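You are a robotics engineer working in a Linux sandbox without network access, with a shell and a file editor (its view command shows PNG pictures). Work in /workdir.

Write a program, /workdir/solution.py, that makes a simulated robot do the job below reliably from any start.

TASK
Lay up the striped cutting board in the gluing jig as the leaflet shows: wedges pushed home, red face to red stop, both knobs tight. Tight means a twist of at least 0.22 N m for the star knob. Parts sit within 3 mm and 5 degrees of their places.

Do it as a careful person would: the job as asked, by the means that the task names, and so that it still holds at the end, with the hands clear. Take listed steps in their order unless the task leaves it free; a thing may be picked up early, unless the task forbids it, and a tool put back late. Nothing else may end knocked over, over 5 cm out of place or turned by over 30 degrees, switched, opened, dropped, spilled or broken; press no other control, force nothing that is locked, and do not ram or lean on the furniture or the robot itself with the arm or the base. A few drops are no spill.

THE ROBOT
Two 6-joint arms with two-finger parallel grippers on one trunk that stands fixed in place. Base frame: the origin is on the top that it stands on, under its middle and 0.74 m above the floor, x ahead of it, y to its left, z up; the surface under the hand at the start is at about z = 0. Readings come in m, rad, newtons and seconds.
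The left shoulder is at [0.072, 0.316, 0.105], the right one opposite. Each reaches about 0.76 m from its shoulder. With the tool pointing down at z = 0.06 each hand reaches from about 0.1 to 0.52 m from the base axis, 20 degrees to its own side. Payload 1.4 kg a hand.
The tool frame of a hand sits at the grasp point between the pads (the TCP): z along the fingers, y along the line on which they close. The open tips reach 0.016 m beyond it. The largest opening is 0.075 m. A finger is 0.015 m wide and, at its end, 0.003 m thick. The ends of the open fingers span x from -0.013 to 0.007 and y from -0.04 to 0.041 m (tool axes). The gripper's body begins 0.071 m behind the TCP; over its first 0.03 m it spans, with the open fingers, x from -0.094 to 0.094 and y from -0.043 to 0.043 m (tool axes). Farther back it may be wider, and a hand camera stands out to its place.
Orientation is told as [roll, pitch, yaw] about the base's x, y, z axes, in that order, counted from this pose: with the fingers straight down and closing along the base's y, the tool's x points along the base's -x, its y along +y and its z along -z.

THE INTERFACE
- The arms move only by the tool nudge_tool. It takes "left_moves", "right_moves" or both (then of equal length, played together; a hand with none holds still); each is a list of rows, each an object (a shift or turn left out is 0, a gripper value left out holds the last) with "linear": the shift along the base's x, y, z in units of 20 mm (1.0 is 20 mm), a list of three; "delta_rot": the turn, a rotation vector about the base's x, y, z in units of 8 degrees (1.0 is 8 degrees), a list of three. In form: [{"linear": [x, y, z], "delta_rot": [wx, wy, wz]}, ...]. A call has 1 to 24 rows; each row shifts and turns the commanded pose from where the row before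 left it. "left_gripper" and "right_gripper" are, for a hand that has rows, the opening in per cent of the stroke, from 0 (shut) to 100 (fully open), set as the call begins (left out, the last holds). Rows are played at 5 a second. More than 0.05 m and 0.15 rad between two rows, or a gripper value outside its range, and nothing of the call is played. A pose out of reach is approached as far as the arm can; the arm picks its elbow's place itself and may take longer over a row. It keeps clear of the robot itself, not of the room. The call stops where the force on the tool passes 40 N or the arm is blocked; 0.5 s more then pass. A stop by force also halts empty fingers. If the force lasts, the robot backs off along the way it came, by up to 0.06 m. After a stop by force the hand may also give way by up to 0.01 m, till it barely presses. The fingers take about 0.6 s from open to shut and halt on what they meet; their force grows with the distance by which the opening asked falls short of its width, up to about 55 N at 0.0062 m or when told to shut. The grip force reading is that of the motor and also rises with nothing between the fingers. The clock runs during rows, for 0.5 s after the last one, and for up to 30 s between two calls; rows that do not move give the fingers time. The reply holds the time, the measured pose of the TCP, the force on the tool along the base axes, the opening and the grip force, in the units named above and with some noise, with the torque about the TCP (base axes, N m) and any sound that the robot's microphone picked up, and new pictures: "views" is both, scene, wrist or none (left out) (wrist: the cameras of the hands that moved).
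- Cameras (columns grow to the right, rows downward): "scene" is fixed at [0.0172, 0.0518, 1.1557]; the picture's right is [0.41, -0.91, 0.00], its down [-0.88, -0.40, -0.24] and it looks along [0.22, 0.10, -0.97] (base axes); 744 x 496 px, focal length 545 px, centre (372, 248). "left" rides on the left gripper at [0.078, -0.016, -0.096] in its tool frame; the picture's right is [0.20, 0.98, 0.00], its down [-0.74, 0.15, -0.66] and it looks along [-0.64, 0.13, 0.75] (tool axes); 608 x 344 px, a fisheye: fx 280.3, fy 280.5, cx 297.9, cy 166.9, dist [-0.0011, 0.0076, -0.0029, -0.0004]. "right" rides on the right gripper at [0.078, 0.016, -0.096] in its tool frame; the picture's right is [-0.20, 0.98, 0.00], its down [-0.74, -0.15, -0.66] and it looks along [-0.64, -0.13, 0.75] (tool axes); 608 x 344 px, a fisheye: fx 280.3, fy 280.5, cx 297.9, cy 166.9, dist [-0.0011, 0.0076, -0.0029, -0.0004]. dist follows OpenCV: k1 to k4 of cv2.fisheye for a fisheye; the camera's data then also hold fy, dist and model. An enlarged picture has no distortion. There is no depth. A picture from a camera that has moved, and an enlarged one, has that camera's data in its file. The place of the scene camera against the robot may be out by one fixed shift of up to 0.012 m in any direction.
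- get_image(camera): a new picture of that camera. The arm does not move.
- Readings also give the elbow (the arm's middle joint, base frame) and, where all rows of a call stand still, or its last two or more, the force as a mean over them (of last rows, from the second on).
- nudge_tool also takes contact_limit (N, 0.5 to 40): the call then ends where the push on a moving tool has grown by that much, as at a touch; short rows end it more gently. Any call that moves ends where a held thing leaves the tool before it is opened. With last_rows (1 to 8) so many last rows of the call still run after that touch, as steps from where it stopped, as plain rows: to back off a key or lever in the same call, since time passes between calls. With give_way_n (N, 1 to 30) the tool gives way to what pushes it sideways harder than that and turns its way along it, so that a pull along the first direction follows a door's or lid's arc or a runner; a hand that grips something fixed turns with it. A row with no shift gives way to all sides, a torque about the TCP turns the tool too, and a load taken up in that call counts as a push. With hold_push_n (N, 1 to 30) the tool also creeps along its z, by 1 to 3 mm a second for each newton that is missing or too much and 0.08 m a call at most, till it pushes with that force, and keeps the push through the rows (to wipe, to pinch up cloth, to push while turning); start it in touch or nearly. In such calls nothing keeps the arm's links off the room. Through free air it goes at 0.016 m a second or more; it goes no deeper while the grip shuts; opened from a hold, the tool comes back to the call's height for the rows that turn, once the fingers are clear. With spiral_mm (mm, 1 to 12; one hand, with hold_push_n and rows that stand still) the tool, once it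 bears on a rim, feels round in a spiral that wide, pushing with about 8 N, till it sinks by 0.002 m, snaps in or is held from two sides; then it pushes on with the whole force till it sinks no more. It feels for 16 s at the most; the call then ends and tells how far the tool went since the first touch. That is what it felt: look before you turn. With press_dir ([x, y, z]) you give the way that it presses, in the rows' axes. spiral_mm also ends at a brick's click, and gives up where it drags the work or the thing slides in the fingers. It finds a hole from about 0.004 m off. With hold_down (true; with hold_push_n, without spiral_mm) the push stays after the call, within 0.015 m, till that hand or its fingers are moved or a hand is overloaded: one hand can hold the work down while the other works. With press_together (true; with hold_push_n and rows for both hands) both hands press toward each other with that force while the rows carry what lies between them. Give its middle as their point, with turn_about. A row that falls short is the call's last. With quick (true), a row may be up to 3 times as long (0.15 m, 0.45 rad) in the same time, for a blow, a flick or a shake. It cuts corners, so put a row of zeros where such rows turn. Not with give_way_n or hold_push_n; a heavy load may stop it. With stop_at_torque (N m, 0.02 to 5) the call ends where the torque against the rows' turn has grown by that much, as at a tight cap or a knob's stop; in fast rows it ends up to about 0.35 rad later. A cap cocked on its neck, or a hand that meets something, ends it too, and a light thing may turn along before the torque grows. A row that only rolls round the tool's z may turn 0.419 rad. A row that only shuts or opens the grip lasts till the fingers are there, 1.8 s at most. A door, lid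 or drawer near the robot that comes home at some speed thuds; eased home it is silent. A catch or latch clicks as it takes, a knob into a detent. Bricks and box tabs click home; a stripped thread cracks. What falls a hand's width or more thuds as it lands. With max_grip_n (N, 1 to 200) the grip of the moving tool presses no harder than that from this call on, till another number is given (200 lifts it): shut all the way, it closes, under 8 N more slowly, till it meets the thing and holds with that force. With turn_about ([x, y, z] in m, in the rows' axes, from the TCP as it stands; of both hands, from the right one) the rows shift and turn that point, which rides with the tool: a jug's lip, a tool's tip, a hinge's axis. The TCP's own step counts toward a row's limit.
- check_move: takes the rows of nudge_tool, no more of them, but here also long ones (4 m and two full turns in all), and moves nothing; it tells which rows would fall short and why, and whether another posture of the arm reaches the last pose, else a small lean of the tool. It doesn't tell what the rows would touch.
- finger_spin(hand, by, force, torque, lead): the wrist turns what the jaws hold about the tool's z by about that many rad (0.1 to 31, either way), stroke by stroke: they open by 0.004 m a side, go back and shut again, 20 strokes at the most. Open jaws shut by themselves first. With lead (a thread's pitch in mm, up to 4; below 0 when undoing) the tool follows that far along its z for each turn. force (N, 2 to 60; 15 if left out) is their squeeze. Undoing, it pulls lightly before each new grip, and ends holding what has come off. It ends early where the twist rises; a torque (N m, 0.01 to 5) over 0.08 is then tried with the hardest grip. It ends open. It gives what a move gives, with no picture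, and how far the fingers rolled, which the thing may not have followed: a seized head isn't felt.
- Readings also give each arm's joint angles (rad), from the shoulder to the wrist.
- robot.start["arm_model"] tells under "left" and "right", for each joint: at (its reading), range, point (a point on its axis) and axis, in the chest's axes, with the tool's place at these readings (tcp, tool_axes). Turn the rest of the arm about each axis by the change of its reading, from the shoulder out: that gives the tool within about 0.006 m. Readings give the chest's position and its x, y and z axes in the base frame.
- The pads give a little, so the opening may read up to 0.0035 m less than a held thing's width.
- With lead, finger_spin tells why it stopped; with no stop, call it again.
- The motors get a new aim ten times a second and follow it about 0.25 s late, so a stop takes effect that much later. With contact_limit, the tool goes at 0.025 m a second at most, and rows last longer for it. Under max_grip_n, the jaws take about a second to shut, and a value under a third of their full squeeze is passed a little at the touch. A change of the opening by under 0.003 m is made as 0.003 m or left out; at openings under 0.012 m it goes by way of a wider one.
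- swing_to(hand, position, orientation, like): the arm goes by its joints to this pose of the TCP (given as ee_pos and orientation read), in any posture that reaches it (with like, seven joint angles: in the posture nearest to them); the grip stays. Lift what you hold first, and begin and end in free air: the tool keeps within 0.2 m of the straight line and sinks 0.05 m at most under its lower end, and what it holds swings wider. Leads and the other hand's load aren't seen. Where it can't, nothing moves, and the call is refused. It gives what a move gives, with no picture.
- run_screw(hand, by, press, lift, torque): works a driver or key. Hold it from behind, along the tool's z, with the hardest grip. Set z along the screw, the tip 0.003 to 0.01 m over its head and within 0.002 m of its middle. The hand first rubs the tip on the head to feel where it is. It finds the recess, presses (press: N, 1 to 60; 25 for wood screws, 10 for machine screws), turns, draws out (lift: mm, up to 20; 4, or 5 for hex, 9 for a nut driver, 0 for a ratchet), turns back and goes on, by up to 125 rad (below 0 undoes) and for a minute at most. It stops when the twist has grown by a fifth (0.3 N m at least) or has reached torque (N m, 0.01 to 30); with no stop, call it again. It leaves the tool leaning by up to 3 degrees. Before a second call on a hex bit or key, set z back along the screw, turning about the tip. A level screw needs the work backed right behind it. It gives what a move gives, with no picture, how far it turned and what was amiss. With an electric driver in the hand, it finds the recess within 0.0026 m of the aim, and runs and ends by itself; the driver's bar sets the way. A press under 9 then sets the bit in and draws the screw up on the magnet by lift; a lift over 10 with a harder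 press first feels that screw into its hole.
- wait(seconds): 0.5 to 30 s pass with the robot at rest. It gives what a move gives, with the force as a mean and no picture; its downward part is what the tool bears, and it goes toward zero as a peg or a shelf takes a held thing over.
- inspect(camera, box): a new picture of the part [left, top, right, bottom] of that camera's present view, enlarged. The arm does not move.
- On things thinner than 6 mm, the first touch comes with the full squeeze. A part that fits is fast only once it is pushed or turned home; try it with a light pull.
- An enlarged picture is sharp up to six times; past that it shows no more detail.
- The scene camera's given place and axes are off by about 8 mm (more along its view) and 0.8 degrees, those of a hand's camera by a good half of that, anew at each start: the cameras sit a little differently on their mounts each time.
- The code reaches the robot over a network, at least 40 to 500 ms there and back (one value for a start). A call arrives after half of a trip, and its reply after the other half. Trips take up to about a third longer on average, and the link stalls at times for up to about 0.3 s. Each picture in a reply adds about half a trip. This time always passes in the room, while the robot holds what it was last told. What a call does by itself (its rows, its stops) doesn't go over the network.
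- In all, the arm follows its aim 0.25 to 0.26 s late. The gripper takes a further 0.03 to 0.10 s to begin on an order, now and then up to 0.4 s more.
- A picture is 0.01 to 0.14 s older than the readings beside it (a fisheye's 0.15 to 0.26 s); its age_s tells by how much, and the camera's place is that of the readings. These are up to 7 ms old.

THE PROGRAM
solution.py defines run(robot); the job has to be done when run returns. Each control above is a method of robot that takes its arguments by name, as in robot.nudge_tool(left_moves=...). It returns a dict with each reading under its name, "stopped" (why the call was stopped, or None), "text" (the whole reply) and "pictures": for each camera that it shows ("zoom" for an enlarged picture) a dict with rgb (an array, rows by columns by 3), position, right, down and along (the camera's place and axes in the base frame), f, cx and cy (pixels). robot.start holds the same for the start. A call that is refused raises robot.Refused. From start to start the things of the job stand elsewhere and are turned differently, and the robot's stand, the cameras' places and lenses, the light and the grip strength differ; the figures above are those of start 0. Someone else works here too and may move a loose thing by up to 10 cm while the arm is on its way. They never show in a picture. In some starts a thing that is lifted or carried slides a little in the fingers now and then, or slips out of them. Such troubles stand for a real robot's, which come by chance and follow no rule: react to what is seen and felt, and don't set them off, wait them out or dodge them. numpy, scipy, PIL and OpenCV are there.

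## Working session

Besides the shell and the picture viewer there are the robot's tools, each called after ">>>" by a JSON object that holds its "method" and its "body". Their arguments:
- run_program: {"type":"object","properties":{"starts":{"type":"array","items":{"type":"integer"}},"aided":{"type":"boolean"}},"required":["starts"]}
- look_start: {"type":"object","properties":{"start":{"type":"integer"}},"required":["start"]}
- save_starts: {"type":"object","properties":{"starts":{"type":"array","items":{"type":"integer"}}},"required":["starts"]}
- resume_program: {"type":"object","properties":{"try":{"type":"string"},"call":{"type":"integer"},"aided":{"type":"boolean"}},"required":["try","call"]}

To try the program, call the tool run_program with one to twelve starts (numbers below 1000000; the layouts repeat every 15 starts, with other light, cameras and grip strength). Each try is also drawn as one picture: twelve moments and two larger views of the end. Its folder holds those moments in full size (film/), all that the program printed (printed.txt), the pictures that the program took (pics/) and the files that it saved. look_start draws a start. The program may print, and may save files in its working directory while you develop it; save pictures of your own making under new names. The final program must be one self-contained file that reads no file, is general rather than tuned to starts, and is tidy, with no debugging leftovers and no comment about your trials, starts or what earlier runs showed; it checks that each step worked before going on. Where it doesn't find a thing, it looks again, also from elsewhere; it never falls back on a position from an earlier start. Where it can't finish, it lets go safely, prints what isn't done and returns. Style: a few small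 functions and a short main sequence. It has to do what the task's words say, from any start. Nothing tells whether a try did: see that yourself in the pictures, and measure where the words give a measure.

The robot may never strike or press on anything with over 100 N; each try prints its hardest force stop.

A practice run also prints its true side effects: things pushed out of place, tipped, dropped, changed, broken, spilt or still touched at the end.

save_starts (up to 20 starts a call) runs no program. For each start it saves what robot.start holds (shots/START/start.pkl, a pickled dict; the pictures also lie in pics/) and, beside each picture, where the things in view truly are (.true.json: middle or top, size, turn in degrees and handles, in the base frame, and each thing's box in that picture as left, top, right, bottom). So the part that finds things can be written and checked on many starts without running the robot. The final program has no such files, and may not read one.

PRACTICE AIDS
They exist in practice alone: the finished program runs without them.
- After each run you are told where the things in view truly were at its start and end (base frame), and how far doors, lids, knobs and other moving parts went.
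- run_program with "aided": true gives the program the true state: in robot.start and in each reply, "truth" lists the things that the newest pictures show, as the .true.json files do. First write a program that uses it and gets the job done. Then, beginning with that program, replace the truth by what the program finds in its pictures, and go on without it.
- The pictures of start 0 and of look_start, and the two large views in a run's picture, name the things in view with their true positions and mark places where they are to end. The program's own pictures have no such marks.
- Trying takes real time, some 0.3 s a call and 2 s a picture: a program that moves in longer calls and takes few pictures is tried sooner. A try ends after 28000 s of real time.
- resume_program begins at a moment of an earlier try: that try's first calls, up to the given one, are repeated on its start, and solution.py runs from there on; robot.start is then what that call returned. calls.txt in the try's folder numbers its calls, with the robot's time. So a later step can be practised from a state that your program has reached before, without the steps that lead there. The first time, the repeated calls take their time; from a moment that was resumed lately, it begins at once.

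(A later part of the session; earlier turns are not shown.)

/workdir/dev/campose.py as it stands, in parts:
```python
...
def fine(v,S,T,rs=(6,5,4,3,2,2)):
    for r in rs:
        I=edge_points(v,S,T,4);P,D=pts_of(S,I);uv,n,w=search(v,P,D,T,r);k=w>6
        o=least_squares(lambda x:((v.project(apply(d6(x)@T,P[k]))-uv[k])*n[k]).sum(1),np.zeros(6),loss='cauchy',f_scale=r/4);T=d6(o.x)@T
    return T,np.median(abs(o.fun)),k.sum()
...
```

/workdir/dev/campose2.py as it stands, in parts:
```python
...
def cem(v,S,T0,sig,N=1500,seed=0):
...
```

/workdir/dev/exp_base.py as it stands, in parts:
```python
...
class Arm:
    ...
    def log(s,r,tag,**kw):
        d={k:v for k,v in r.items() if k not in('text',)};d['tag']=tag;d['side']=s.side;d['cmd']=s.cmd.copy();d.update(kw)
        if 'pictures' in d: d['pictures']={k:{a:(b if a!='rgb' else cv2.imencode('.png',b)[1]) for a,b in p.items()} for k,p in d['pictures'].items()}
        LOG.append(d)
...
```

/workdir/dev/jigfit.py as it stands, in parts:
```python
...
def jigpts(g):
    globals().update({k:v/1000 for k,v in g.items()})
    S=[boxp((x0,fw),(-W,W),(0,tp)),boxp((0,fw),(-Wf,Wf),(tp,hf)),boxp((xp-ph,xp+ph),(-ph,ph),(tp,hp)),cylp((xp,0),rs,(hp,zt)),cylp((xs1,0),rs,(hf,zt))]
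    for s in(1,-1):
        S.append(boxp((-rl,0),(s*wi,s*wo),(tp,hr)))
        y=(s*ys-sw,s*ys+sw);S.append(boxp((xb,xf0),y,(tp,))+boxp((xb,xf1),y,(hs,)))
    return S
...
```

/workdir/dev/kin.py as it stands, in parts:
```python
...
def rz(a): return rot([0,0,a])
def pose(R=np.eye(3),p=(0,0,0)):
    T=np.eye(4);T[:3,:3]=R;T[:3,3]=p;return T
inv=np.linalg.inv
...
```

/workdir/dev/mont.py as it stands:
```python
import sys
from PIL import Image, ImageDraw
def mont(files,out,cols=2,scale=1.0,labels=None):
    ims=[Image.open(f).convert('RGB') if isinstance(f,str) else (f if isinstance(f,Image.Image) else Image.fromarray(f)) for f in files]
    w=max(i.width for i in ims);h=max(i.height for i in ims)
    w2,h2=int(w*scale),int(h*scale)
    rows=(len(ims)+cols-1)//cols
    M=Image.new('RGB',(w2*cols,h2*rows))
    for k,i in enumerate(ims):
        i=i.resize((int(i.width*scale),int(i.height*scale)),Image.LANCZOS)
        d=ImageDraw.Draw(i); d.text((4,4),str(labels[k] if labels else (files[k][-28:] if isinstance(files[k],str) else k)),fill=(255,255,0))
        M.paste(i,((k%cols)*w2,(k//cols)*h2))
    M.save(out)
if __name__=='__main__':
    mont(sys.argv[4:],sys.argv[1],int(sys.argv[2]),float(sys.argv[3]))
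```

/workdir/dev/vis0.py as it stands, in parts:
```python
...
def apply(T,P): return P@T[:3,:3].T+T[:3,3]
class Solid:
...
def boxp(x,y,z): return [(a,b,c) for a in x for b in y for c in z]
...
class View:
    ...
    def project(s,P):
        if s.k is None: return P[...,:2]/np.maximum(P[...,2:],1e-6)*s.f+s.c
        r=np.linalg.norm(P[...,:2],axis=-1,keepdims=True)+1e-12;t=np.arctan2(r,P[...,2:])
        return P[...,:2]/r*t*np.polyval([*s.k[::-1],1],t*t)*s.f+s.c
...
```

```bash
cd /workdir; python3 dev/mont.py dev/m1.png 3 0.75 $(ls runs/008_start12/pics/*.png | grep -v 000_ | head -13)
```

```text
(no output)
```

View /workdir/dev/m1.png

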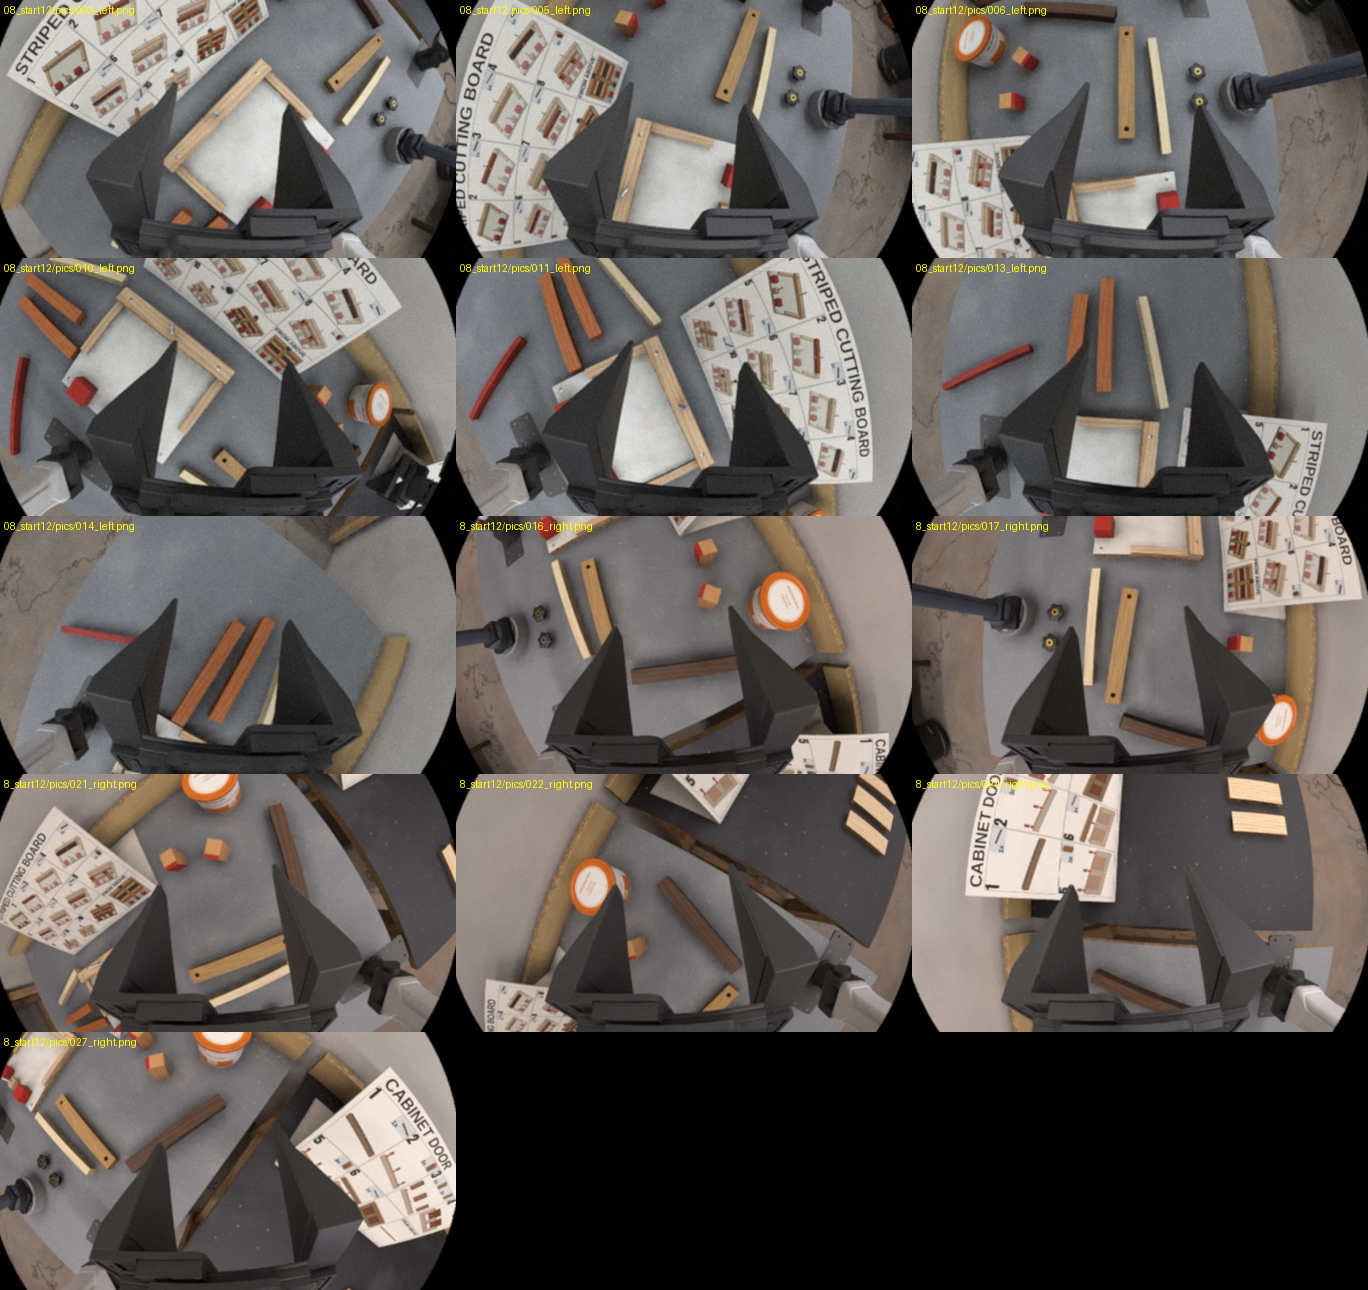

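```bash
cd /workdir; cat > dev/truth.py <<'E'
import json,numpy as np,glob
def run_dir(s): return f'runs/007_start{s}' if s<7 else f'runs/008_start{s}'
EXTRA={2:[('star knob',(.196,-.11,.012),-141)],10:[('star knob',(.134,.019,.012),-85)]}
def truth(s):
    s%=15;th=json.load(open(f'shots/{s}/pics/000_scene.true.json'))['things']
    for f in glob.glob(f'shots/{s}/pics/*.true.json'):
        th+=[t for t in json.load(open(f))['things'] if not any(t['name']==u['name'] and t['centre']==u['centre'] for u in th)]
    for n,c,y in EXTRA.get(s,[]):
        if not any(t['name']==n and np.allclose(t['centre'],c) for t in th): th.append(dict(name=n,centre=list(c),yaw=y,size=[.038,.038,.024]))
    return th
def jig(s):
    t=[t for t in truth(s) if t['name']=='lid'][0];a=np.radians(t['yaw']+90);c,n=np.cos(a),np.sin(a)
    return np.array(t['centre'][:2])-np.array([[c,-n],[n,c]])@[.201,-.49],a
E
cat > dev/camtruth.py <<'E'
from campose2 import *
from truth import *
import sys
out={}
for s in range(int(sys.argv[1]),15,2):
    LOG=pickle.load(open(run_dir(s)+'/log.pkl','rb'));th=truth(s);jp,ja=jig(s)
    S=[Solid(apply(pose(rz(np.radians(t['yaw'])),t['centre']),np.array(boxp(*[(-a/2,a/2) for a in t['size']])))) for t in th if 'strip' in t['name'] or 'caul' in t['name'] or 'wedge' in t['name']]
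    S+=[Solid(apply(pose(rz(ja),(*jp,0)),np.array(p))) for p in jigpts(G)]
    for sd in('left','right'):
        V=[(i,View(d['pictures'][sd])) for i,d in enumerate(LOG) if d['side']==sd and d['tag']=='survey']
        mx=np.sort([v.rgb.max(2) for d,v in V],0)[-2];mask=cv2.erode((mx>100).astype(np.uint8),np.ones((9,9)))>0
        for i,v in V:
            try:
                v.mask=mask;T,sc=cem(v,S,inv(v.T),np.array([.05]*3+[.012]*3),800);T,e,n=fine(v,S,T,(3,3,2,2));out[s,i]=(inv(T),sc,e,n,mask)
            except Exception as ex: pass
    print(s,sum('strip' in t['name'] for t in th),len(th),' '.join('%.2f/%.2f'%v[1:3] for k,v in out.items() if k[0]==s),flush=True)
pickle.dump(out,open(f'dev/camtruth{sys.argv[1]}.pkl','wb'))
E
rm dev/fing.pkl; export OMP_NUM_THREADS=1; time (python3 dev/camtruth.py 0 & python3 dev/camtruth.py 1; wait)
```

```text
0 6 13 0.36/0.25 0.37/0.27 0.35/0.30 0.35/0.23 0.37/0.17 0.36/0.24 0.37/0.13 nan/0.55 0.34/0.18 0.31/0.24 0.35/0.23 0.33/0.19 0.31/0.24
1 6 13 0.36/0.30 0.33/0.26 0.32/0.28 0.32/0.37 0.35/0.29 0.34/0.16 0.31/0.15 0.36/0.23 0.32/0.34 0.28/0.31 0.28/0.30 0.30/0.25 0.29/0.30
2 6 16 0.35/0.38 0.33/0.27 0.35/0.24 0.34/0.26 0.35/0.26 0.37/0.29 0.37/0.24 0.25/0.09 0.30/0.13 0.27/0.39 0.30/0.28 0.28/0.23 0.25/0.24
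3 6 13 0.38/0.28 0.35/0.29 0.38/0.20 0.32/0.20 0.34/0.22 0.31/0.24 0.35/0.09 0.32/0.20 0.39/0.11 0.32/0.23 0.35/0.23 0.37/0.21 0.33/0.19
4 6 13 0.38/0.30 0.35/0.24 0.34/0.23 0.37/0.28 0.38/0.26 0.36/0.24 0.37/0.13 0.39/0.17 0.32/0.24 0.27/0.33 0.34/0.26 0.32/0.17 0.31/0.25
5 6 16 0.33/0.35 0.30/0.27 0.33/0.24 0.33/0.32 0.33/0.26 0.36/0.19 0.36/0.16 0.29/0.09 0.35/0.20 0.25/0.31 0.35/0.27 0.34/0.21 0.32/0.23
7 6 14 0.32/0.33 0.30/0.33 0.29/0.41 0.35/0.28 0.34/0.23 0.29/0.23 0.26/0.10 0.27/0.21 0.30/0.20 0.27/0.29 0.26/0.24
6 6 15 0.34/0.31 0.33/0.24 0.32/0.24 0.36/0.33 0.38/0.19 0.36/0.17 0.34/0.12 nan/0.42 0.43/0.11 0.32/0.29 0.33/0.33 0.31/0.26 0.30/0.28
9 6 13 0.36/0.33 0.35/0.26 0.35/0.29 0.35/0.30 0.37/0.25 0.36/0.20 0.39/0.13 0.32/0.17 0.33/0.23 0.34/0.23 0.36/0.18 0.37/0.11 0.34/0.22
8 6 16 0.33/0.28 0.35/0.20 0.32/0.28 0.34/0.23 0.29/0.18 0.33/0.19 0.26/0.20 0.36/0.12 0.31/0.25 0.32/0.21 0.36/0.07 0.51/0.00 0.34/0.20
11 6 14 0.35/0.30 0.32/0.33 0.35/0.32 0.33/0.30 0.35/0.29 0.35/0.22 0.36/0.11 0.32/0.27 0.34/0.31 0.28/0.39 0.33/0.22 0.40/0.16 0.29/0.33
10 6 14 0.36/0.32 0.31/0.29 0.34/0.27 0.35/0.28 0.36/0.22 0.34/0.24 0.35/0.09 0.29/0.27 0.33/0.28 0.25/0.18 0.26/0.14 0.34/0.26 0.28/0.26
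13 6 14 0.33/0.35 0.32/0.19 0.31/0.28 0.34/0.37 0.34/0.29 0.36/0.23 0.35/0.16 0.35/0.18 0.34/0.19 0.31/0.21 0.33/0.15 0.22/0.09 0.31/0.22
12 6 15 0.29/0.39 0.30/0.26 0.34/0.35 0.32/0.32 0.32/0.25 0.36/0.26 0.31/0.22 0.23/0.28 0.28/0.24 0.27/0.29 0.28/0.15 0.37/0.09 0.20/0.23
14 6 13 0.33/0.33 0.31/0.20 0.33/0.34 0.33/0.28 0.34/0.29 0.36/0.28 0.32/0.17 0.31/0.26 0.33/0.28 0.26/0.26 0.31/0.16 nan/0.78 0.31/0.26/workdir/dev/campose2.py:18: RuntimeWarning: Mean of empty slice.
  sc=M[b,U[...,1].clip(0,h-1),U[...,0].clip(0,w-1)].mean(1)-.001*((X/sig)**2).sum(1)
numpy/_core/_methods.py:136: RuntimeWarning: invalid value encountered in divide
  ret = um.true_divide(

real	1m24.138s
user	2m31.109s
sys	0m3.910s
```

```bash
cd /workdir; python3 dev/mont.py dev/m1.png 3 0.6 runs/004_start8/pics/00{5,6,7,8}_zoom.png runs/002_start0/pics/00{3,4,5,7}_zoom.png runs/004_start14/pics/005_zoom.png
```

```text
(no output)
```

View /workdir/dev/m1.png

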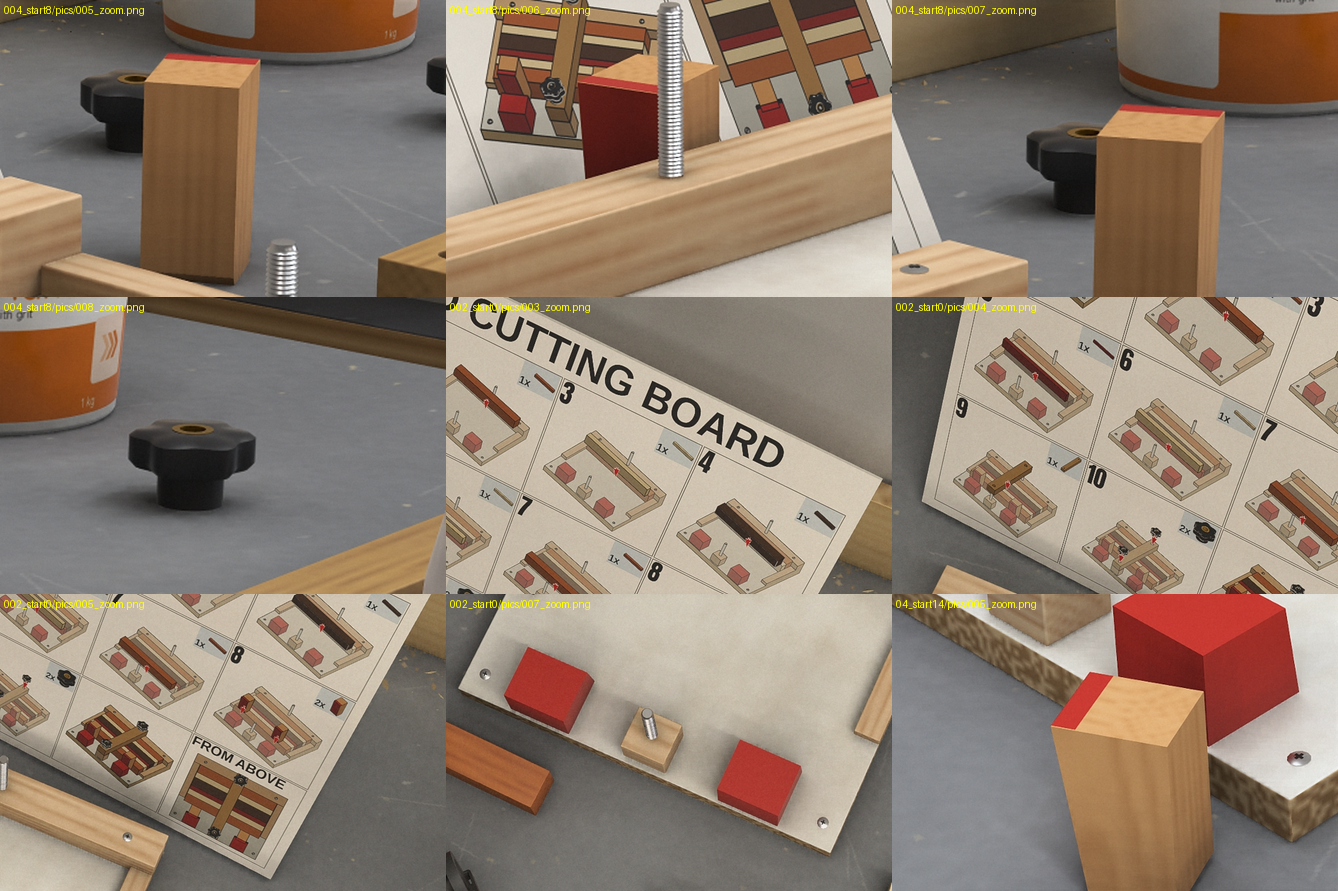

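```bash
cd /workdir; sed -n 1,16p dev/fingfit.py; cat dev/lag.py; python3 dev/lag.py | head -50
```

```text
from campose2 import *
exec(open('dev/errmodel.py').read().split('for s,D in')[0].split('\n',1)[1])
B0=pose(np.eye(3),BASE['left'])
def armfit(D):
    sig=np.r_[[.05]*6,[.005]*3+[.007]*3,[.02]*3,[.02]*3,[.02]*2,[.003]*6]
    Gv=[grav(d[0]) for d in D];lag=[np.tanh((ik('left',d[5])-d[0])/.004) for d in D]
    def tl(x,q,g,l): return B0@d6(x[12:18])@inv(B0)@fk('left',q+x[:6]+np.r_[0,0,0,x[18:20],0]*g+x[20:26]*l)
    def res(x):
        r=[]
        for (q,T,V,C,e,cmd),g,l in zip(D,Gv,lag):
            M=tl(x,q,g,l)@d6(np.r_[0,0,0,x[9:12]])@MOUNT@d6(np.r_[x[6:9],0,0,0]);r.append(np.r_[(M[:3,3]-C[:3,3])*1000,np.degrees(rotvec(M[:3,:3]@C[:3,:3].T))*4])
        return np.r_[np.ravel(r)/.7,x/sig]
    o=least_squares(res,np.zeros(26));cov=inv(o.jac.T@o.jac);x=o.x
    print('mount',np.degrees(x[6:9]),x[9:12]*1000,'+-',np.degrees(np.sqrt(np.diag(cov)[6:9])),np.sqrt(np.diag(cov)[9:12])*1000)
    return x[6:12],np.sqrt(np.diag(cov)[6:12]),lambda q:tl(x,q,grav(q),0)
def mount(m): return d6(np.r_[0,0,0,m[3:]])@MOUNT@d6(np.r_[m[:3],0,0,0])
from kin import *
np.set_printoptions(precision=2,suppress=True,linewidth=170)
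for s in(14,4,8):
    LOG=[d for d in pickle.load(open(f'runs/005_start{s}/log.pkl','rb')) if 'left_joint angles' in d and d['side']=='left']
    q=np.array([q_of('left',d['left_joint angles']) for d in LOG]);c=np.array([ik('left',d['cmd']) for d in LOG]);dq=np.diff(q,axis=0);lag=np.degrees(c-q)[1:]
    print(s)
    for j in range(6):
        print(' ',j,'+',lag[dq[:,j]>.03,j][:11],'\n     -',lag[dq[:,j]<-.03,j][:11])
14
  0 + [ 0.44  0.19  0.26 -0.3  -0.23  0.57  0.33  0.77  0.85  0.41  0.5 ] 
     - [ 0.06 -0.    0.11  0.03 -0.37 -0.2  -0.41 -0.37 -0.56 -0.03 -0.04]
  1 + [0.9  0.41 0.5  0.08 0.83 1.04 1.39 0.62 0.1  0.49 0.56] 
     - [-0.52 -0.95 -0.42 -0.52 -0.88 -0.36 -0.88 -0.39 -0.57 -0.15 -1.72]
  2 + [0.68 0.84 0.4  0.98 0.99 0.71 0.02 0.72 0.43 1.16 0.7 ] 
     - [-1.34 -0.85 -0.61 -0.72 -0.69 -0.18 -1.62 -1.44 -1.57 -0.83 -0.4 ]
  3 + [1.06 0.33 0.37 1.12 0.6  0.79 0.24 0.13 0.24 0.28 0.45] 
     - [-0.27 -0.56 -0.29 -0.68 -0.28 -0.1  -0.58 -0.55 -0.5  -0.72]
  4 + [0.91 0.66 0.6  0.99 0.42 0.78 0.37 0.44 0.46 0.5  0.79] 
     - [-0.78 -0.71 -0.71 -0.84 -0.85 -0.36 -0.73 -0.64 -0.99 -1.   -0.41]
  5 + [0.28 0.45 0.39 0.83 0.77 1.26 0.84 0.9  0.2  0.5  0.61] 
     - [-0.69 -0.73 -0.49 -0.44 -0.72 -0.92 -1.2  -0.8  -1.01 -0.58 -0.06]
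4
  0 + [0.16 0.59 0.26 0.85 0.17 0.68 0.73 0.72 0.68 0.59 0.5 ] 
     - [-0.17  0.06  0.06 -0.37 -0.35 -0.31 -0.2   0.22 -0.25 -0.33 -0.44]
  1 + [0.9  0.7  0.61 0.19 0.6  0.69 0.7  0.51 0.32 0.6  0.74] 
     - [-0.4  -0.72 -0.36 -0.41 -0.2  -0.71 -0.62 -0.29 -0.27 -1.09 -0.79]
  2 + [0.56 0.52 0.98 0.47 0.65 0.84 0.66 0.64 0.3 ] 
     - [-0.86 -1.21 -1.13 -0.73 -1.   -0.86 -0.98 -0.94 -1.09 -0.77 -0.83]
  3 + [0.69 0.68 0.27 0.48 0.72 0.6  0.39 0.24 0.42 0.19 0.68] 
     - [-0.38 -0.58 -0.91 -0.45 -0.5  -0.75 -0.6  -0.67 -0.44]
  4 + [0.91 1.06 0.49 0.76 0.42 0.78 0.88 0.5  0.75 0.9  0.9 ] 
     - [-0.38 -0.53 -0.59 -0.73 -0.97 -1.02 -0.81 -0.71 -0.71 -0.58]
  5 + [0.57 0.68 0.79 0.6  0.66 0.46 0.27 0.26 0.72 0.21 0.5 ] 
     - [-0.74 -1.02 -0.6  -0.55 -1.01 -0.92 -0.8  -1.03 -0.84 -0.81 -0.74]
8
  0 + [ 0.4   0.04  1.16  0.09  0.51 -0.23  0.28  1.    0.45  0.53  0.5 ] 
     - [-0.4   0.11  0.03 -0.47 -0.37 -0.37 -0.18 -0.48 -0.56 -0.44 -0.04]
  1 + [0.61 0.87 1.3  0.76 0.83 0.92 1.1  0.74 0.5  0.32 0.56] 
     - [-0.92 -0.95 -0.25 -0.41 -0.25 -0.42 -0.5  -0.29 -0.32 -1.09 -0.79]
  2 + [0.68 0.67 0.35 0.58 0.76 0.65 0.84 0.94 0.41 0.47] 
     - [-1.1  -1.02 -1.42 -0.37 -0.69 -1.38 -1.22 -1.04 -1.57 -1.23 -0.8 ]
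  3 + [0.88 0.56 0.37 0.49 0.49 0.79 0.58 0.25 0.36 0.62 0.45] 
     - [ 0.13 -0.56 -0.69 -0.51 -0.4  -0.39 -0.75 -0.32 -0.78 -0.55]
  4 + [0.91 0.77 0.49 0.87 0.83 0.66 0.66 0.44 0.46 0.79 0.79] 
     - [-0.61 -0.93 -0.48 -0.56 -0.74 -0.48 -0.73 -0.93 -0.71 -0.82 -0.81]
  5 + [ 0.79  0.39  1.08  0.94  0.66  0.46  1.07  1.07  0.72 -0.3   0.27] 
     - [-0.86 -1.42 -0.49 -0.44 -0.84 -1.1  -1.2  -0.63 -0.61 -0.87 -1.15]
```

```bash
cd /workdir; sed -n 17,40p dev/fingfit.py; python3 - <<'E'
import cv2
a=cv2.imread('runs/005_start14/pics/054_zoom.png');b=cv2.imread('runs/005_start14/pics/057_zoom.png');c=cv2.imread('runs/005_start14/pics/062_zoom.png');d=cv2.imread('runs/005_start14/pics/051_left.png')
import numpy as np
f=lambda x:cv2.resize(x,(660,440))
g=(255*(np.vstack([np.hstack([f(a),f(b)]),np.hstack([f(c),f(d)])])/255.)**.7).astype('uint8')
cv2.imwrite('dev/m1.png',g)
E
```

```text
# z, xf, xb, in, out
F0=np.array([[8,3,-7,0,2.5],[-14,3,-22,0,6],[-55,3,-55,2,21],[-66,3,-75,3,22]],float)
def fingers(F,gap):
    F=F/1000;sec=lambda r,s:boxp(r[1:3],s*(gap/2+r[3:5]),r[:1])
    return [sec(F[i],s)+sec(F[i+1],s) for s in(1,-1) for i in range(len(F)-1)]
if __name__=='__main__':
    from scale import campose as scam
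    A={};Vw=[];Vs=[]
    for k,s in enumerate((14,4,8)):
        A[k]=armfit(out[s]);LOG=pickle.load(open(f'runs/005_start{s}/log.pkl','rb'));SC=scam(s)
        for d in LOG:
            if d['tag'].startswith('open'): Vw.append((k,View(d['pictures']['left']),d['left_finger_gap']))
            if d['tag']=='fz': Vw.append((k,View(d['pictures']['zoom']),d['reading']['left_finger_gap']))
            if d['tag']=='hand' and s==8: r=d['reading'];Vs.append([View(d['pictures']['zoom']),r['left_finger_gap'],SC@A[k][2](q_of('left',r['left_joint angles']))])
    pickle.dump(([a[:2] for a in A.values()],Vw,Vs),open('dev/fing.pkl','wb'))
    ims=[draw(v,[([Solid(p) for p in fingers(F0,g)],inv(mount(A[k][0])))]) for k,v,g in Vw[8:9]+Vw[13:14]]+[draw(v,[([Solid(p) for p in fingers(F0,g)],T)]) for v,g,T in Vs[1:3]]
    mont(ims,'dev/m1.png',2,.9)
```

View /workdir/dev/m1.png

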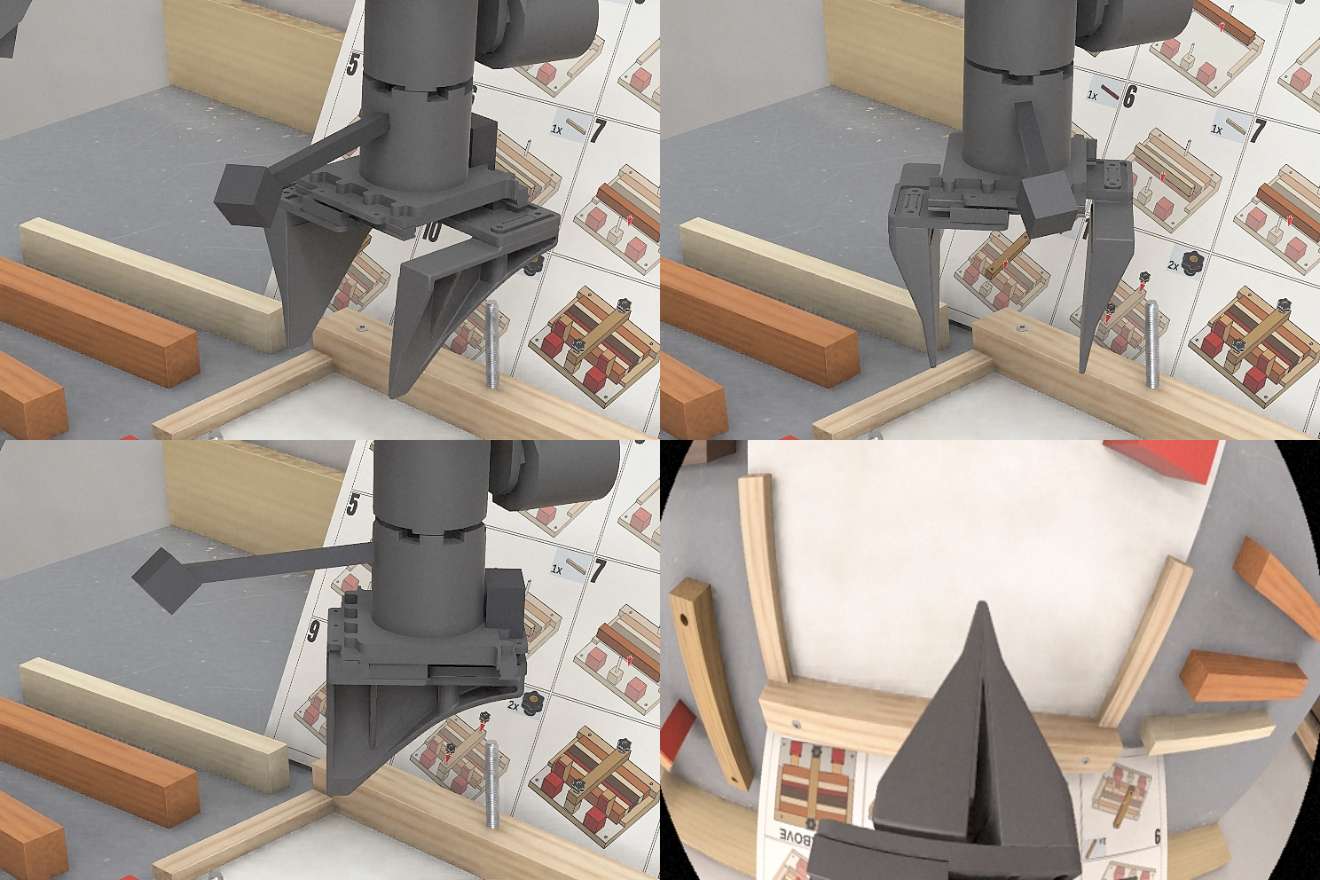

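```bash
cd /workdir; mkdir -p src; cat > src/c1.py <<'E'
"""Lay up the striped cutting board in its gluing jig.

Lengths are in mm, angles in rad, and a pose is a 4 x 4 matrix.  The hand cameras find every thing by its
colours and edges.  One Kalman filter holds both where the things are and how far each arm's readings are
off, so every picture also makes the arms more exact.
"""
import functools
import itertools

import cv2
import numpy as np
from scipy.linalg import block_diag
from scipy.spatial import ConvexHull
from scipy.spatial.transform import Rotation

inv, norm, DEG = np.linalg.inv, np.linalg.norm, np.pi / 180
RANDOM = np.random.default_rng(0)


class Trouble(Exception):
    """A step did not work."""


# ---------------------------------------------------------------- geometry

def pose(x=0, y=0, z=0, rx=0, ry=0, rz=0):
    T = np.eye(4)
    T[:3, :3], T[:3, 3] = cv2.Rodrigues(np.array([rx, ry, rz], float))[0], (x, y, z)
    return T


def twist(T):
    """The six numbers that pose() turns into T."""
    return np.concatenate([T[:3, 3], cv2.Rodrigues(T[:3, :3])[0][:, 0]])


def apply(T, points):
    return points @ T[:3, :3].T + T[:3, 3]


def unit(v):
    return v / np.maximum(norm(v, axis=-1, keepdims=True), 1e-9)


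def box(xs, ys, zs):
    return list(itertools.product(xs, ys, zs))


def drum(x, y, radius, zs, sides=16):
    return [(x + radius * np.cos(a), y + radius * np.sin(a), z) for a in np.arange(sides) * 2 * np.pi / sides for z in zs]


class Shape:
    """A union of convex solids, each given as (colour, corners); later solids paint over earlier ones."""

    def __init__(self, *solids):
        self.hulls = [ConvexHull(np.array(corners, float)) for _, corners in solids]
        self.colours = np.array([colour for colour, _ in solids])
        faces = [np.unique(hull.equations.round(6), axis=0) for hull in self.hulls]
        self.planes, self.firsts = np.concatenate(faces), np.cumsum([0] + [len(f) for f in faces[:-1]])
        self.corners = np.concatenate([hull.points for hull in self.hulls])

    def distances(self, points):
        """How far each point lies at least outside each solid."""
        return np.maximum.reduceat(points @ self.planes[:, :3].T + self.planes[:, 3], self.firsts, axis=1)

    def hides(self, eye, points, margin=.3):
        slope = (points - eye) @ self.planes[:, :3].T
        t = -(self.planes[:, :3] @ eye + self.planes[:, 3] + margin) / np.where(abs(slope) < 1e-9, 1e-9, slope)
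        enter = np.maximum.reduceat(np.where(slope < 0, t, 0), self.firsts, axis=1)
        leave = np.minimum.reduceat(np.where(slope >= 0, t, 1), self.firsts, axis=1)
        return (enter.clip(0) < leave.clip(None, 1)).any(1)

    @functools.cached_property
    def edges(self):
        """Points along the edges: place, direction, both faces' normals, solid, edge number, count on that edge."""
        rows = []
        for solid, hull in enumerate(self.hulls):
            for i, k in itertools.product(range(len(hull.simplices)), range(3)):
                j = hull.neighbors[i, k]
                n1, n2 = hull.equations[[i, j], :3]
                if j > i and n1 @ n2 < .9999:
                    a, b = hull.points[np.delete(hull.simplices[i], k)]
                    steps, number = int(norm(b - a) / 1.5) + 1, len(rows)
                    rows += [(a + (b - a) * (s + .5) / steps, unit(b - a), n1, n2, solid, number, s - steps // 2)
                             for s in range(steps)]
        columns = [np.array(column) for column in zip(*rows)]
        depth, solid = self.distances(columns[0]), columns[4]
        twin = (self.colours == self.colours[solid, None]) & (np.arange(len(self.hulls)) != solid[:, None])
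        keep = ~(depth < np.where(twin, .05, -.05)).any(1)
        return [column[keep] for column in columns]

    @functools.cached_property
    def skin(self):
        """Points strewn over the bare surface: place, normal, colour."""
        rows = []
        for solid, hull in enumerate(self.hulls):
            a, b, c = hull.points[hull.simplices].transpose(1, 0, 2)
            area = norm(np.cross(b - a, c - a), axis=1)
            face = RANDOM.choice(len(area), int(np.clip(hull.area / 60, 100, 2000)), p=area / area.sum())
            places = (RANDOM.dirichlet([1, 1, 1], len(face))[..., None] * hull.points[hull.simplices[face]]).sum(1)
            depth = self.distances(places)
            keep = (depth[:, :solid] > -.01).all(1) & (depth[:, solid + 1:] > .01).all(1)
            rows += [(p, n, self.colours[solid]) for p, n in zip(places[keep], hull.equations[face[keep], :3])]
        return [np.array(column) for column in zip(*rows)]

    @functools.cached_property
    def feelers(self):
        """Points that stand for the whole shape in a test for room."""
        return np.concatenate([self.corners, self.edges[0][self.edges[6] % 6 == 0], self.skin[0][::4]])


# ---------------------------------------------------------------- the things
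# A part's frame lies under its middle, and the fingers close along its y.  The jig's frame lies on the bench
# under the middle of the fence's inner face, with x toward the fence.

STRIPS = {'cherry': 28, 'maple': 18, 'walnut': 30, 'padauk': 14}
LAY_UP = ['cherry', 'maple', 'walnut', 'padauk', 'maple', 'cherry']
PLATE, STRIP_TOP, STUD_TOP = 17.4, 47.4, 97.6
RAIL_Y, STOP_Y, STUD_X = 120.6, 77.7, (14.4, -190.2)
HOLE_X = (STUD_X[0] - STUD_X[1]) / 2

SHAPES = {wood: Shape((wood, box((-120, 120), (-w / 2, w / 2), (0, 30)))) for wood, w in STRIPS.items()}
SHAPES['caul'] = Shape(('oak', box((-119, 119), (-16, 16), (0, 25))),
                       *[('black', drum(x, 0, 5, (-.1, 25.1))) for x in (-HOLE_X, HOLE_X)])
SHAPES['wedge'] = Shape(('beech', box((-10.5, 19), (-15, 15), (0,)) + box((-19, 19), (-15, 15), (65,))),
                        ('red', box((-10.6, -10), (-14.9, 14.9), (0,)) + box((-19.1, -12), (-14.9, 14.9), (65.1,))))
SHAPES['knob'] = Shape(('black', drum(0, 0, 9.7, (0, 12.1))), ('black', drum(0, 0, 15, (12, 24), 12)),
                       *[('black', apply(pose(rz=a * DEG), np.array(drum(-13.5, 0, 5.5, (12, 24), 12)
                                                                    + drum(13.5, 0, 5.5, (12, 24), 12))))
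                         for a in (0, 60, 120)], ('brass', drum(0, 0, 5.7, (-.1, 24.1))))
SHAPES['jig'] = Shape(
    ('white', box((-210, 30.5), (-140, 140), (0, PLATE))), ('pine', box((0, 30.5), (-140, 140), (PLATE, 44.6))),
    ('pine', box((-205.4, -175), (-15.2, 15.2), (PLATE, 45))),
    *[('pine', box((-126.7, 0), (s * RAIL_Y, s * 139.5), (PLATE, 26.8))) for s in (1, -1)],
    *[('red', box((-207.5, -165.6), (y - 21.9, y + 21.9), (PLATE,)) + box((-207.5, -170.3), (y - 21.9, y + 21.9), (53.5,)))
      for y in (STOP_Y, -STOP_Y)],
    *[('steel', drum(x, 0, 3.8, (44.6, STUD_TOP), 12)) for x in STUD_X])
SHAPES['leaflet'] = Shape(('white', box((-96, 96), (-210, 210), (0,)) + box((39,), (-210, 210), (265,))))
SHAPES['tub'] = Shape(('white', drum(0, 0, 52, (0, 84))), ('orange', drum(0, 0, 59, (84, 93))),
                      ('white', drum(0, 0, 43, (92, 93.1))))
WALL = Shape(('white', box((280, 400), (-1500, 1500), (0, 900))))
MAST = Shape(('black', drum(0, 0, 47, (0, 95))), ('black', drum(0, 0, 25, (95,)) + drum(-130, 0, 60, (600,))))

FINGER = [(13.7, 7, -5.25, -.45, 2), (-14.4, 8.15, -30.4, .57, 6.3), (-50, 9.2, -59.9, 2.5, 20.6), (-56.5, 6.15, -75.4, 2.9, 24.2)]
TIP = 15


@functools.cache
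def fingers(gap):
    """Both fingers in the tool's frame; a row of FINGER is a section: z, front x, back x, inner y, outer y."""
    cuts = [[box(row[1:3], (s * (gap / 2 + row[3]), s * (gap / 2 + row[4])), row[:1]) for row in FINGER] for s in (1, -1)]
    return Shape(*[('black', a + b) for side in cuts for a, b in zip(side, side[1:])])


@functools.cache
def palm(gap):
    return Shape(('black', box((-92, 10), (-gap / 2 - 25, gap / 2 + 25), (-68, -56))),
                 ('black', box((-92, 10), (-44, 44), (-82, -60))), ('black', drum(-44, 0, 28, (-200, -80), 8)))
E
cat > dev/colstats.py <<'E'
exec(open('src/c1.py').read())
import pickle,sys
sys.path.insert(0,'dev')
import truth as TR
from vis0 import View
np.set_printoptions(precision=2,suppress=True,linewidth=170)
CT={**pickle.load(open('dev/camtruth0.pkl','rb')),**pickle.load(open('dev/camtruth1.pkl','rb'))}
def things(s):
    out=[]
    for t in TR.truth(s):
        n=t['name'];c=np.array(t['centre'])*1000;a=t['yaw']*DEG
        k=n.split()[0] if 'strip' in n else {'oak caul':'caul','wedge':'wedge','star knob':'knob','lid':'tub','leaflet':'leaflet'}.get(n)
        if k is None or (k=='leaflet' and c[1]<-300): continue
        out.append((k,pose(c[0],c[1],0,rz=a+{'caul':1,'wedge':WS,'leaflet':1}.get(k,0)*np.pi/2)))
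    jp,ja=TR.jig(s);out.append(('jig',pose(*jp*1000,rz=ja)));return out
WS=-1
if __name__=='__main__':
  S={};tabs=[]
  for s in range(15):
    LOG=pickle.load(open(TR.run_dir(s)+'/log.pkl','rb'));th=things(s)
    for (ss,i),(C,sc,e,n,mask) in CT.items():
        if ss!=s or not(.27<sc<.4) or n<150: continue
        d=LOG[i];v=View(d['pictures'][d['side']]);C=C.copy();C[:3,3]*=1000
        L=np.log(v.img+4);F=np.dstack([L[...,0]-L[...,1],L[...,1]-L[...,2],L[...,1]])
        def look(P,own=None):
            uv=v.project(apply(inv(C),P));k=(uv>3).all(1)&(uv<[604,340]).all(1);k[k]=mask[uv[k,1].astype(int),uv[k,0].astype(int)]
            for kk,T in th: k&=~SHAPES[kk].hides(inv(T)[:3,:3]@(C[:3,3]-T[:3,3]),apply(inv(T),P),.3 if T is own else -4)
            return uv,k
        J=th[-1][1];P=apply(J,np.c_[RANDOM.uniform(-330,30,1500),RANDOM.uniform(-560,560,1500),np.zeros(1500)]);P=P[np.min([norm(P[:,:2]-b,axis=1) for b in((60,300),(0,0),(60,-300))],0)>120]
        uv,k=look(P);f=F[uv[k,1].round().astype(int),uv[k,0].round().astype(int)];ref=np.median(f,0);tabs.append((s,d['side'],*ref));S.setdefault('bench',[]).append(f-ref)
        for kk,T in th:
            P,N,col=SHAPES[kk].skin;sh=SHAPES[kk]
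            from scipy.spatial import cKDTree
            far=cKDTree(sh.edges[0]).query(P)[0]>(1.5 if kk=='knob' else 2.5)
            P=apply(T,P);N=N@T[:3,:3].T;uv,k=look(P,T);cos=(unit(C[:3,3]-P)*N).sum(1);k&=far&(cos>.3)
            for c in set(col):
              for top in(1,0):
                m=k&(col==c)&((N[:,2]>.4)==top)
                if m.any(): S.setdefault((kk,str(c),top),[]).append(F[uv[m,1].round().astype(int),uv[m,0].round().astype(int)]-ref)
  pickle.dump(S,open('dev/col.pkl','wb'))
  print('ref range',np.percentile([t[2:] for t in tabs],[0,10,50,90,100],axis=0).T)
  for k in sorted(S,key=str):
    f=np.concatenate(S[k]);print(k,len(f),np.percentile(f,[5,50,95],axis=0).T.ravel())
E
time python3 dev/colstats.py
```

```text
ref range [[-0.08 -0.06 -0.01  0.04  0.07]
 [-0.05 -0.04 -0.    0.04  0.05]
 [ 4.64  4.75  4.9   5.06  5.19]]
('caul', 'black', 1) 512 [ 0.28  0.4   0.59  0.45  0.79  1.18 -2.02 -1.22 -0.52]
('caul', 'oak', 0) 919 [ 0.03  0.26  0.32  0.04  0.43  0.55 -1.01 -0.7  -0.33]
('caul', 'oak', 1) 10230 [ 0.21  0.23  0.25  0.33  0.4   0.44 -0.01  0.11  0.23]
('cherry', 'cherry', 0) 3059 [ 0.33  0.53  0.61  0.21  0.49  0.6  -1.37 -0.76 -0.47]
('cherry', 'cherry', 1) 11128 [ 0.43  0.48  0.51  0.37  0.47  0.52 -0.22 -0.11 -0.02]
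('jig', 'pine', 0) 2294 [ 0.1   0.17  0.23  0.15  0.25  0.29 -0.48 -0.04  0.16]
('jig', 'pine', 1) 12964 [0.09 0.16 0.19 0.19 0.23 0.26 0.18 0.34 0.47]
('jig', 'red', 0) 2629 [ 0.48  0.86  1.13  0.07  0.12  0.16 -1.18 -0.94 -0.56]
('jig', 'red', 1) 2634 [ 0.73  1.01  1.19  0.05  0.1   0.15 -0.8  -0.63 -0.26]
('jig', 'white', 0) 1731 [ 0.11  0.18  0.22  0.15  0.26  0.33 -0.8  -0.3  -0.04]
('jig', 'white', 1) 48392 [-0.01  0.03  0.04  0.01  0.05  0.07  0.27  0.49  0.62]
('knob', 'black', 0) 445 [-0.01  0.02  0.07 -0.02  0.01  0.05 -1.74 -0.91 -0.42]
('knob', 'black', 1) 6432 [ 0.01  0.04  0.15 -0.01  0.04  0.31 -0.97 -0.62 -0.14]
('knob', 'brass', 1) 905 [ 0.04  0.23  0.37  0.25  0.68  1.18 -1.03 -0.46  0.26]
('leaflet', 'white', 0) 762 [ 0.02  0.04  0.17  0.04  0.08  0.35 -0.43  0.18  0.54]
('leaflet', 'white', 1) 19471 [-0.    0.04  0.31  0.02  0.06  0.25 -0.36  0.41  0.59]
('maple', 'maple', 0) 5091 [ 0.07  0.12  0.16  0.12  0.23  0.28 -0.6  -0.25  0.23]
('maple', 'maple', 1) 7175 [0.   0.08 0.11 0.13 0.2  0.23 0.36 0.49 0.59]
('padauk', 'padauk', 0) 3034 [ 0.39  0.9   1.07  0.04  0.16  0.24 -1.64 -1.39 -0.9 ]
('padauk', 'padauk', 1) 1992 [ 0.7   0.85  0.96  0.09  0.15  0.2  -0.83 -0.63 -0.43]
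('tub', 'orange', 0) 271 [ 0.38  0.54  0.64  0.31  0.6   0.88 -0.59 -0.2   0.  ]
('tub', 'orange', 1) 3422 [ 0.39  0.56  0.64  0.43  0.77  0.99 -0.22 -0.05  0.14]
('tub', 'white', 0) 6118 [ 0.03  0.12  0.62  0.04  0.11  0.76 -0.73 -0.09  0.38]
('tub', 'white', 1) 4395 [-0.02  0.03  0.11 -0.01  0.04  0.11  0.43  0.57  0.68]
('walnut', 'walnut', 0) 1332 [ 0.1   0.26  0.33  0.07  0.23  0.31 -1.61 -1.37 -0.88]
('walnut', 'walnut', 1) 9493 [ 0.17  0.21  0.26  0.12  0.17  0.23 -0.55 -0.43 -0.27]
('wedge', 'beech', 0) 3190 [ 0.03  0.33  1.15 -0.    0.31  0.47 -1.51 -0.55 -0.01]
('wedge', 'beech', 1) 1558 [ 0.2   0.28  1.01  0.09  0.37  0.42 -0.7   0.19  0.34]
('wedge', 'red', 0) 589 [ 0.3   0.33  0.39  0.4   0.44  0.48 -0.76 -0.38 -0.1 ]
bench 56925 [-0.01  0.    0.02 -0.01  0.    0.02 -0.33  0.    0.14]
real	0m12.533s
user	0m24.255s
sys	0m0.200s
```

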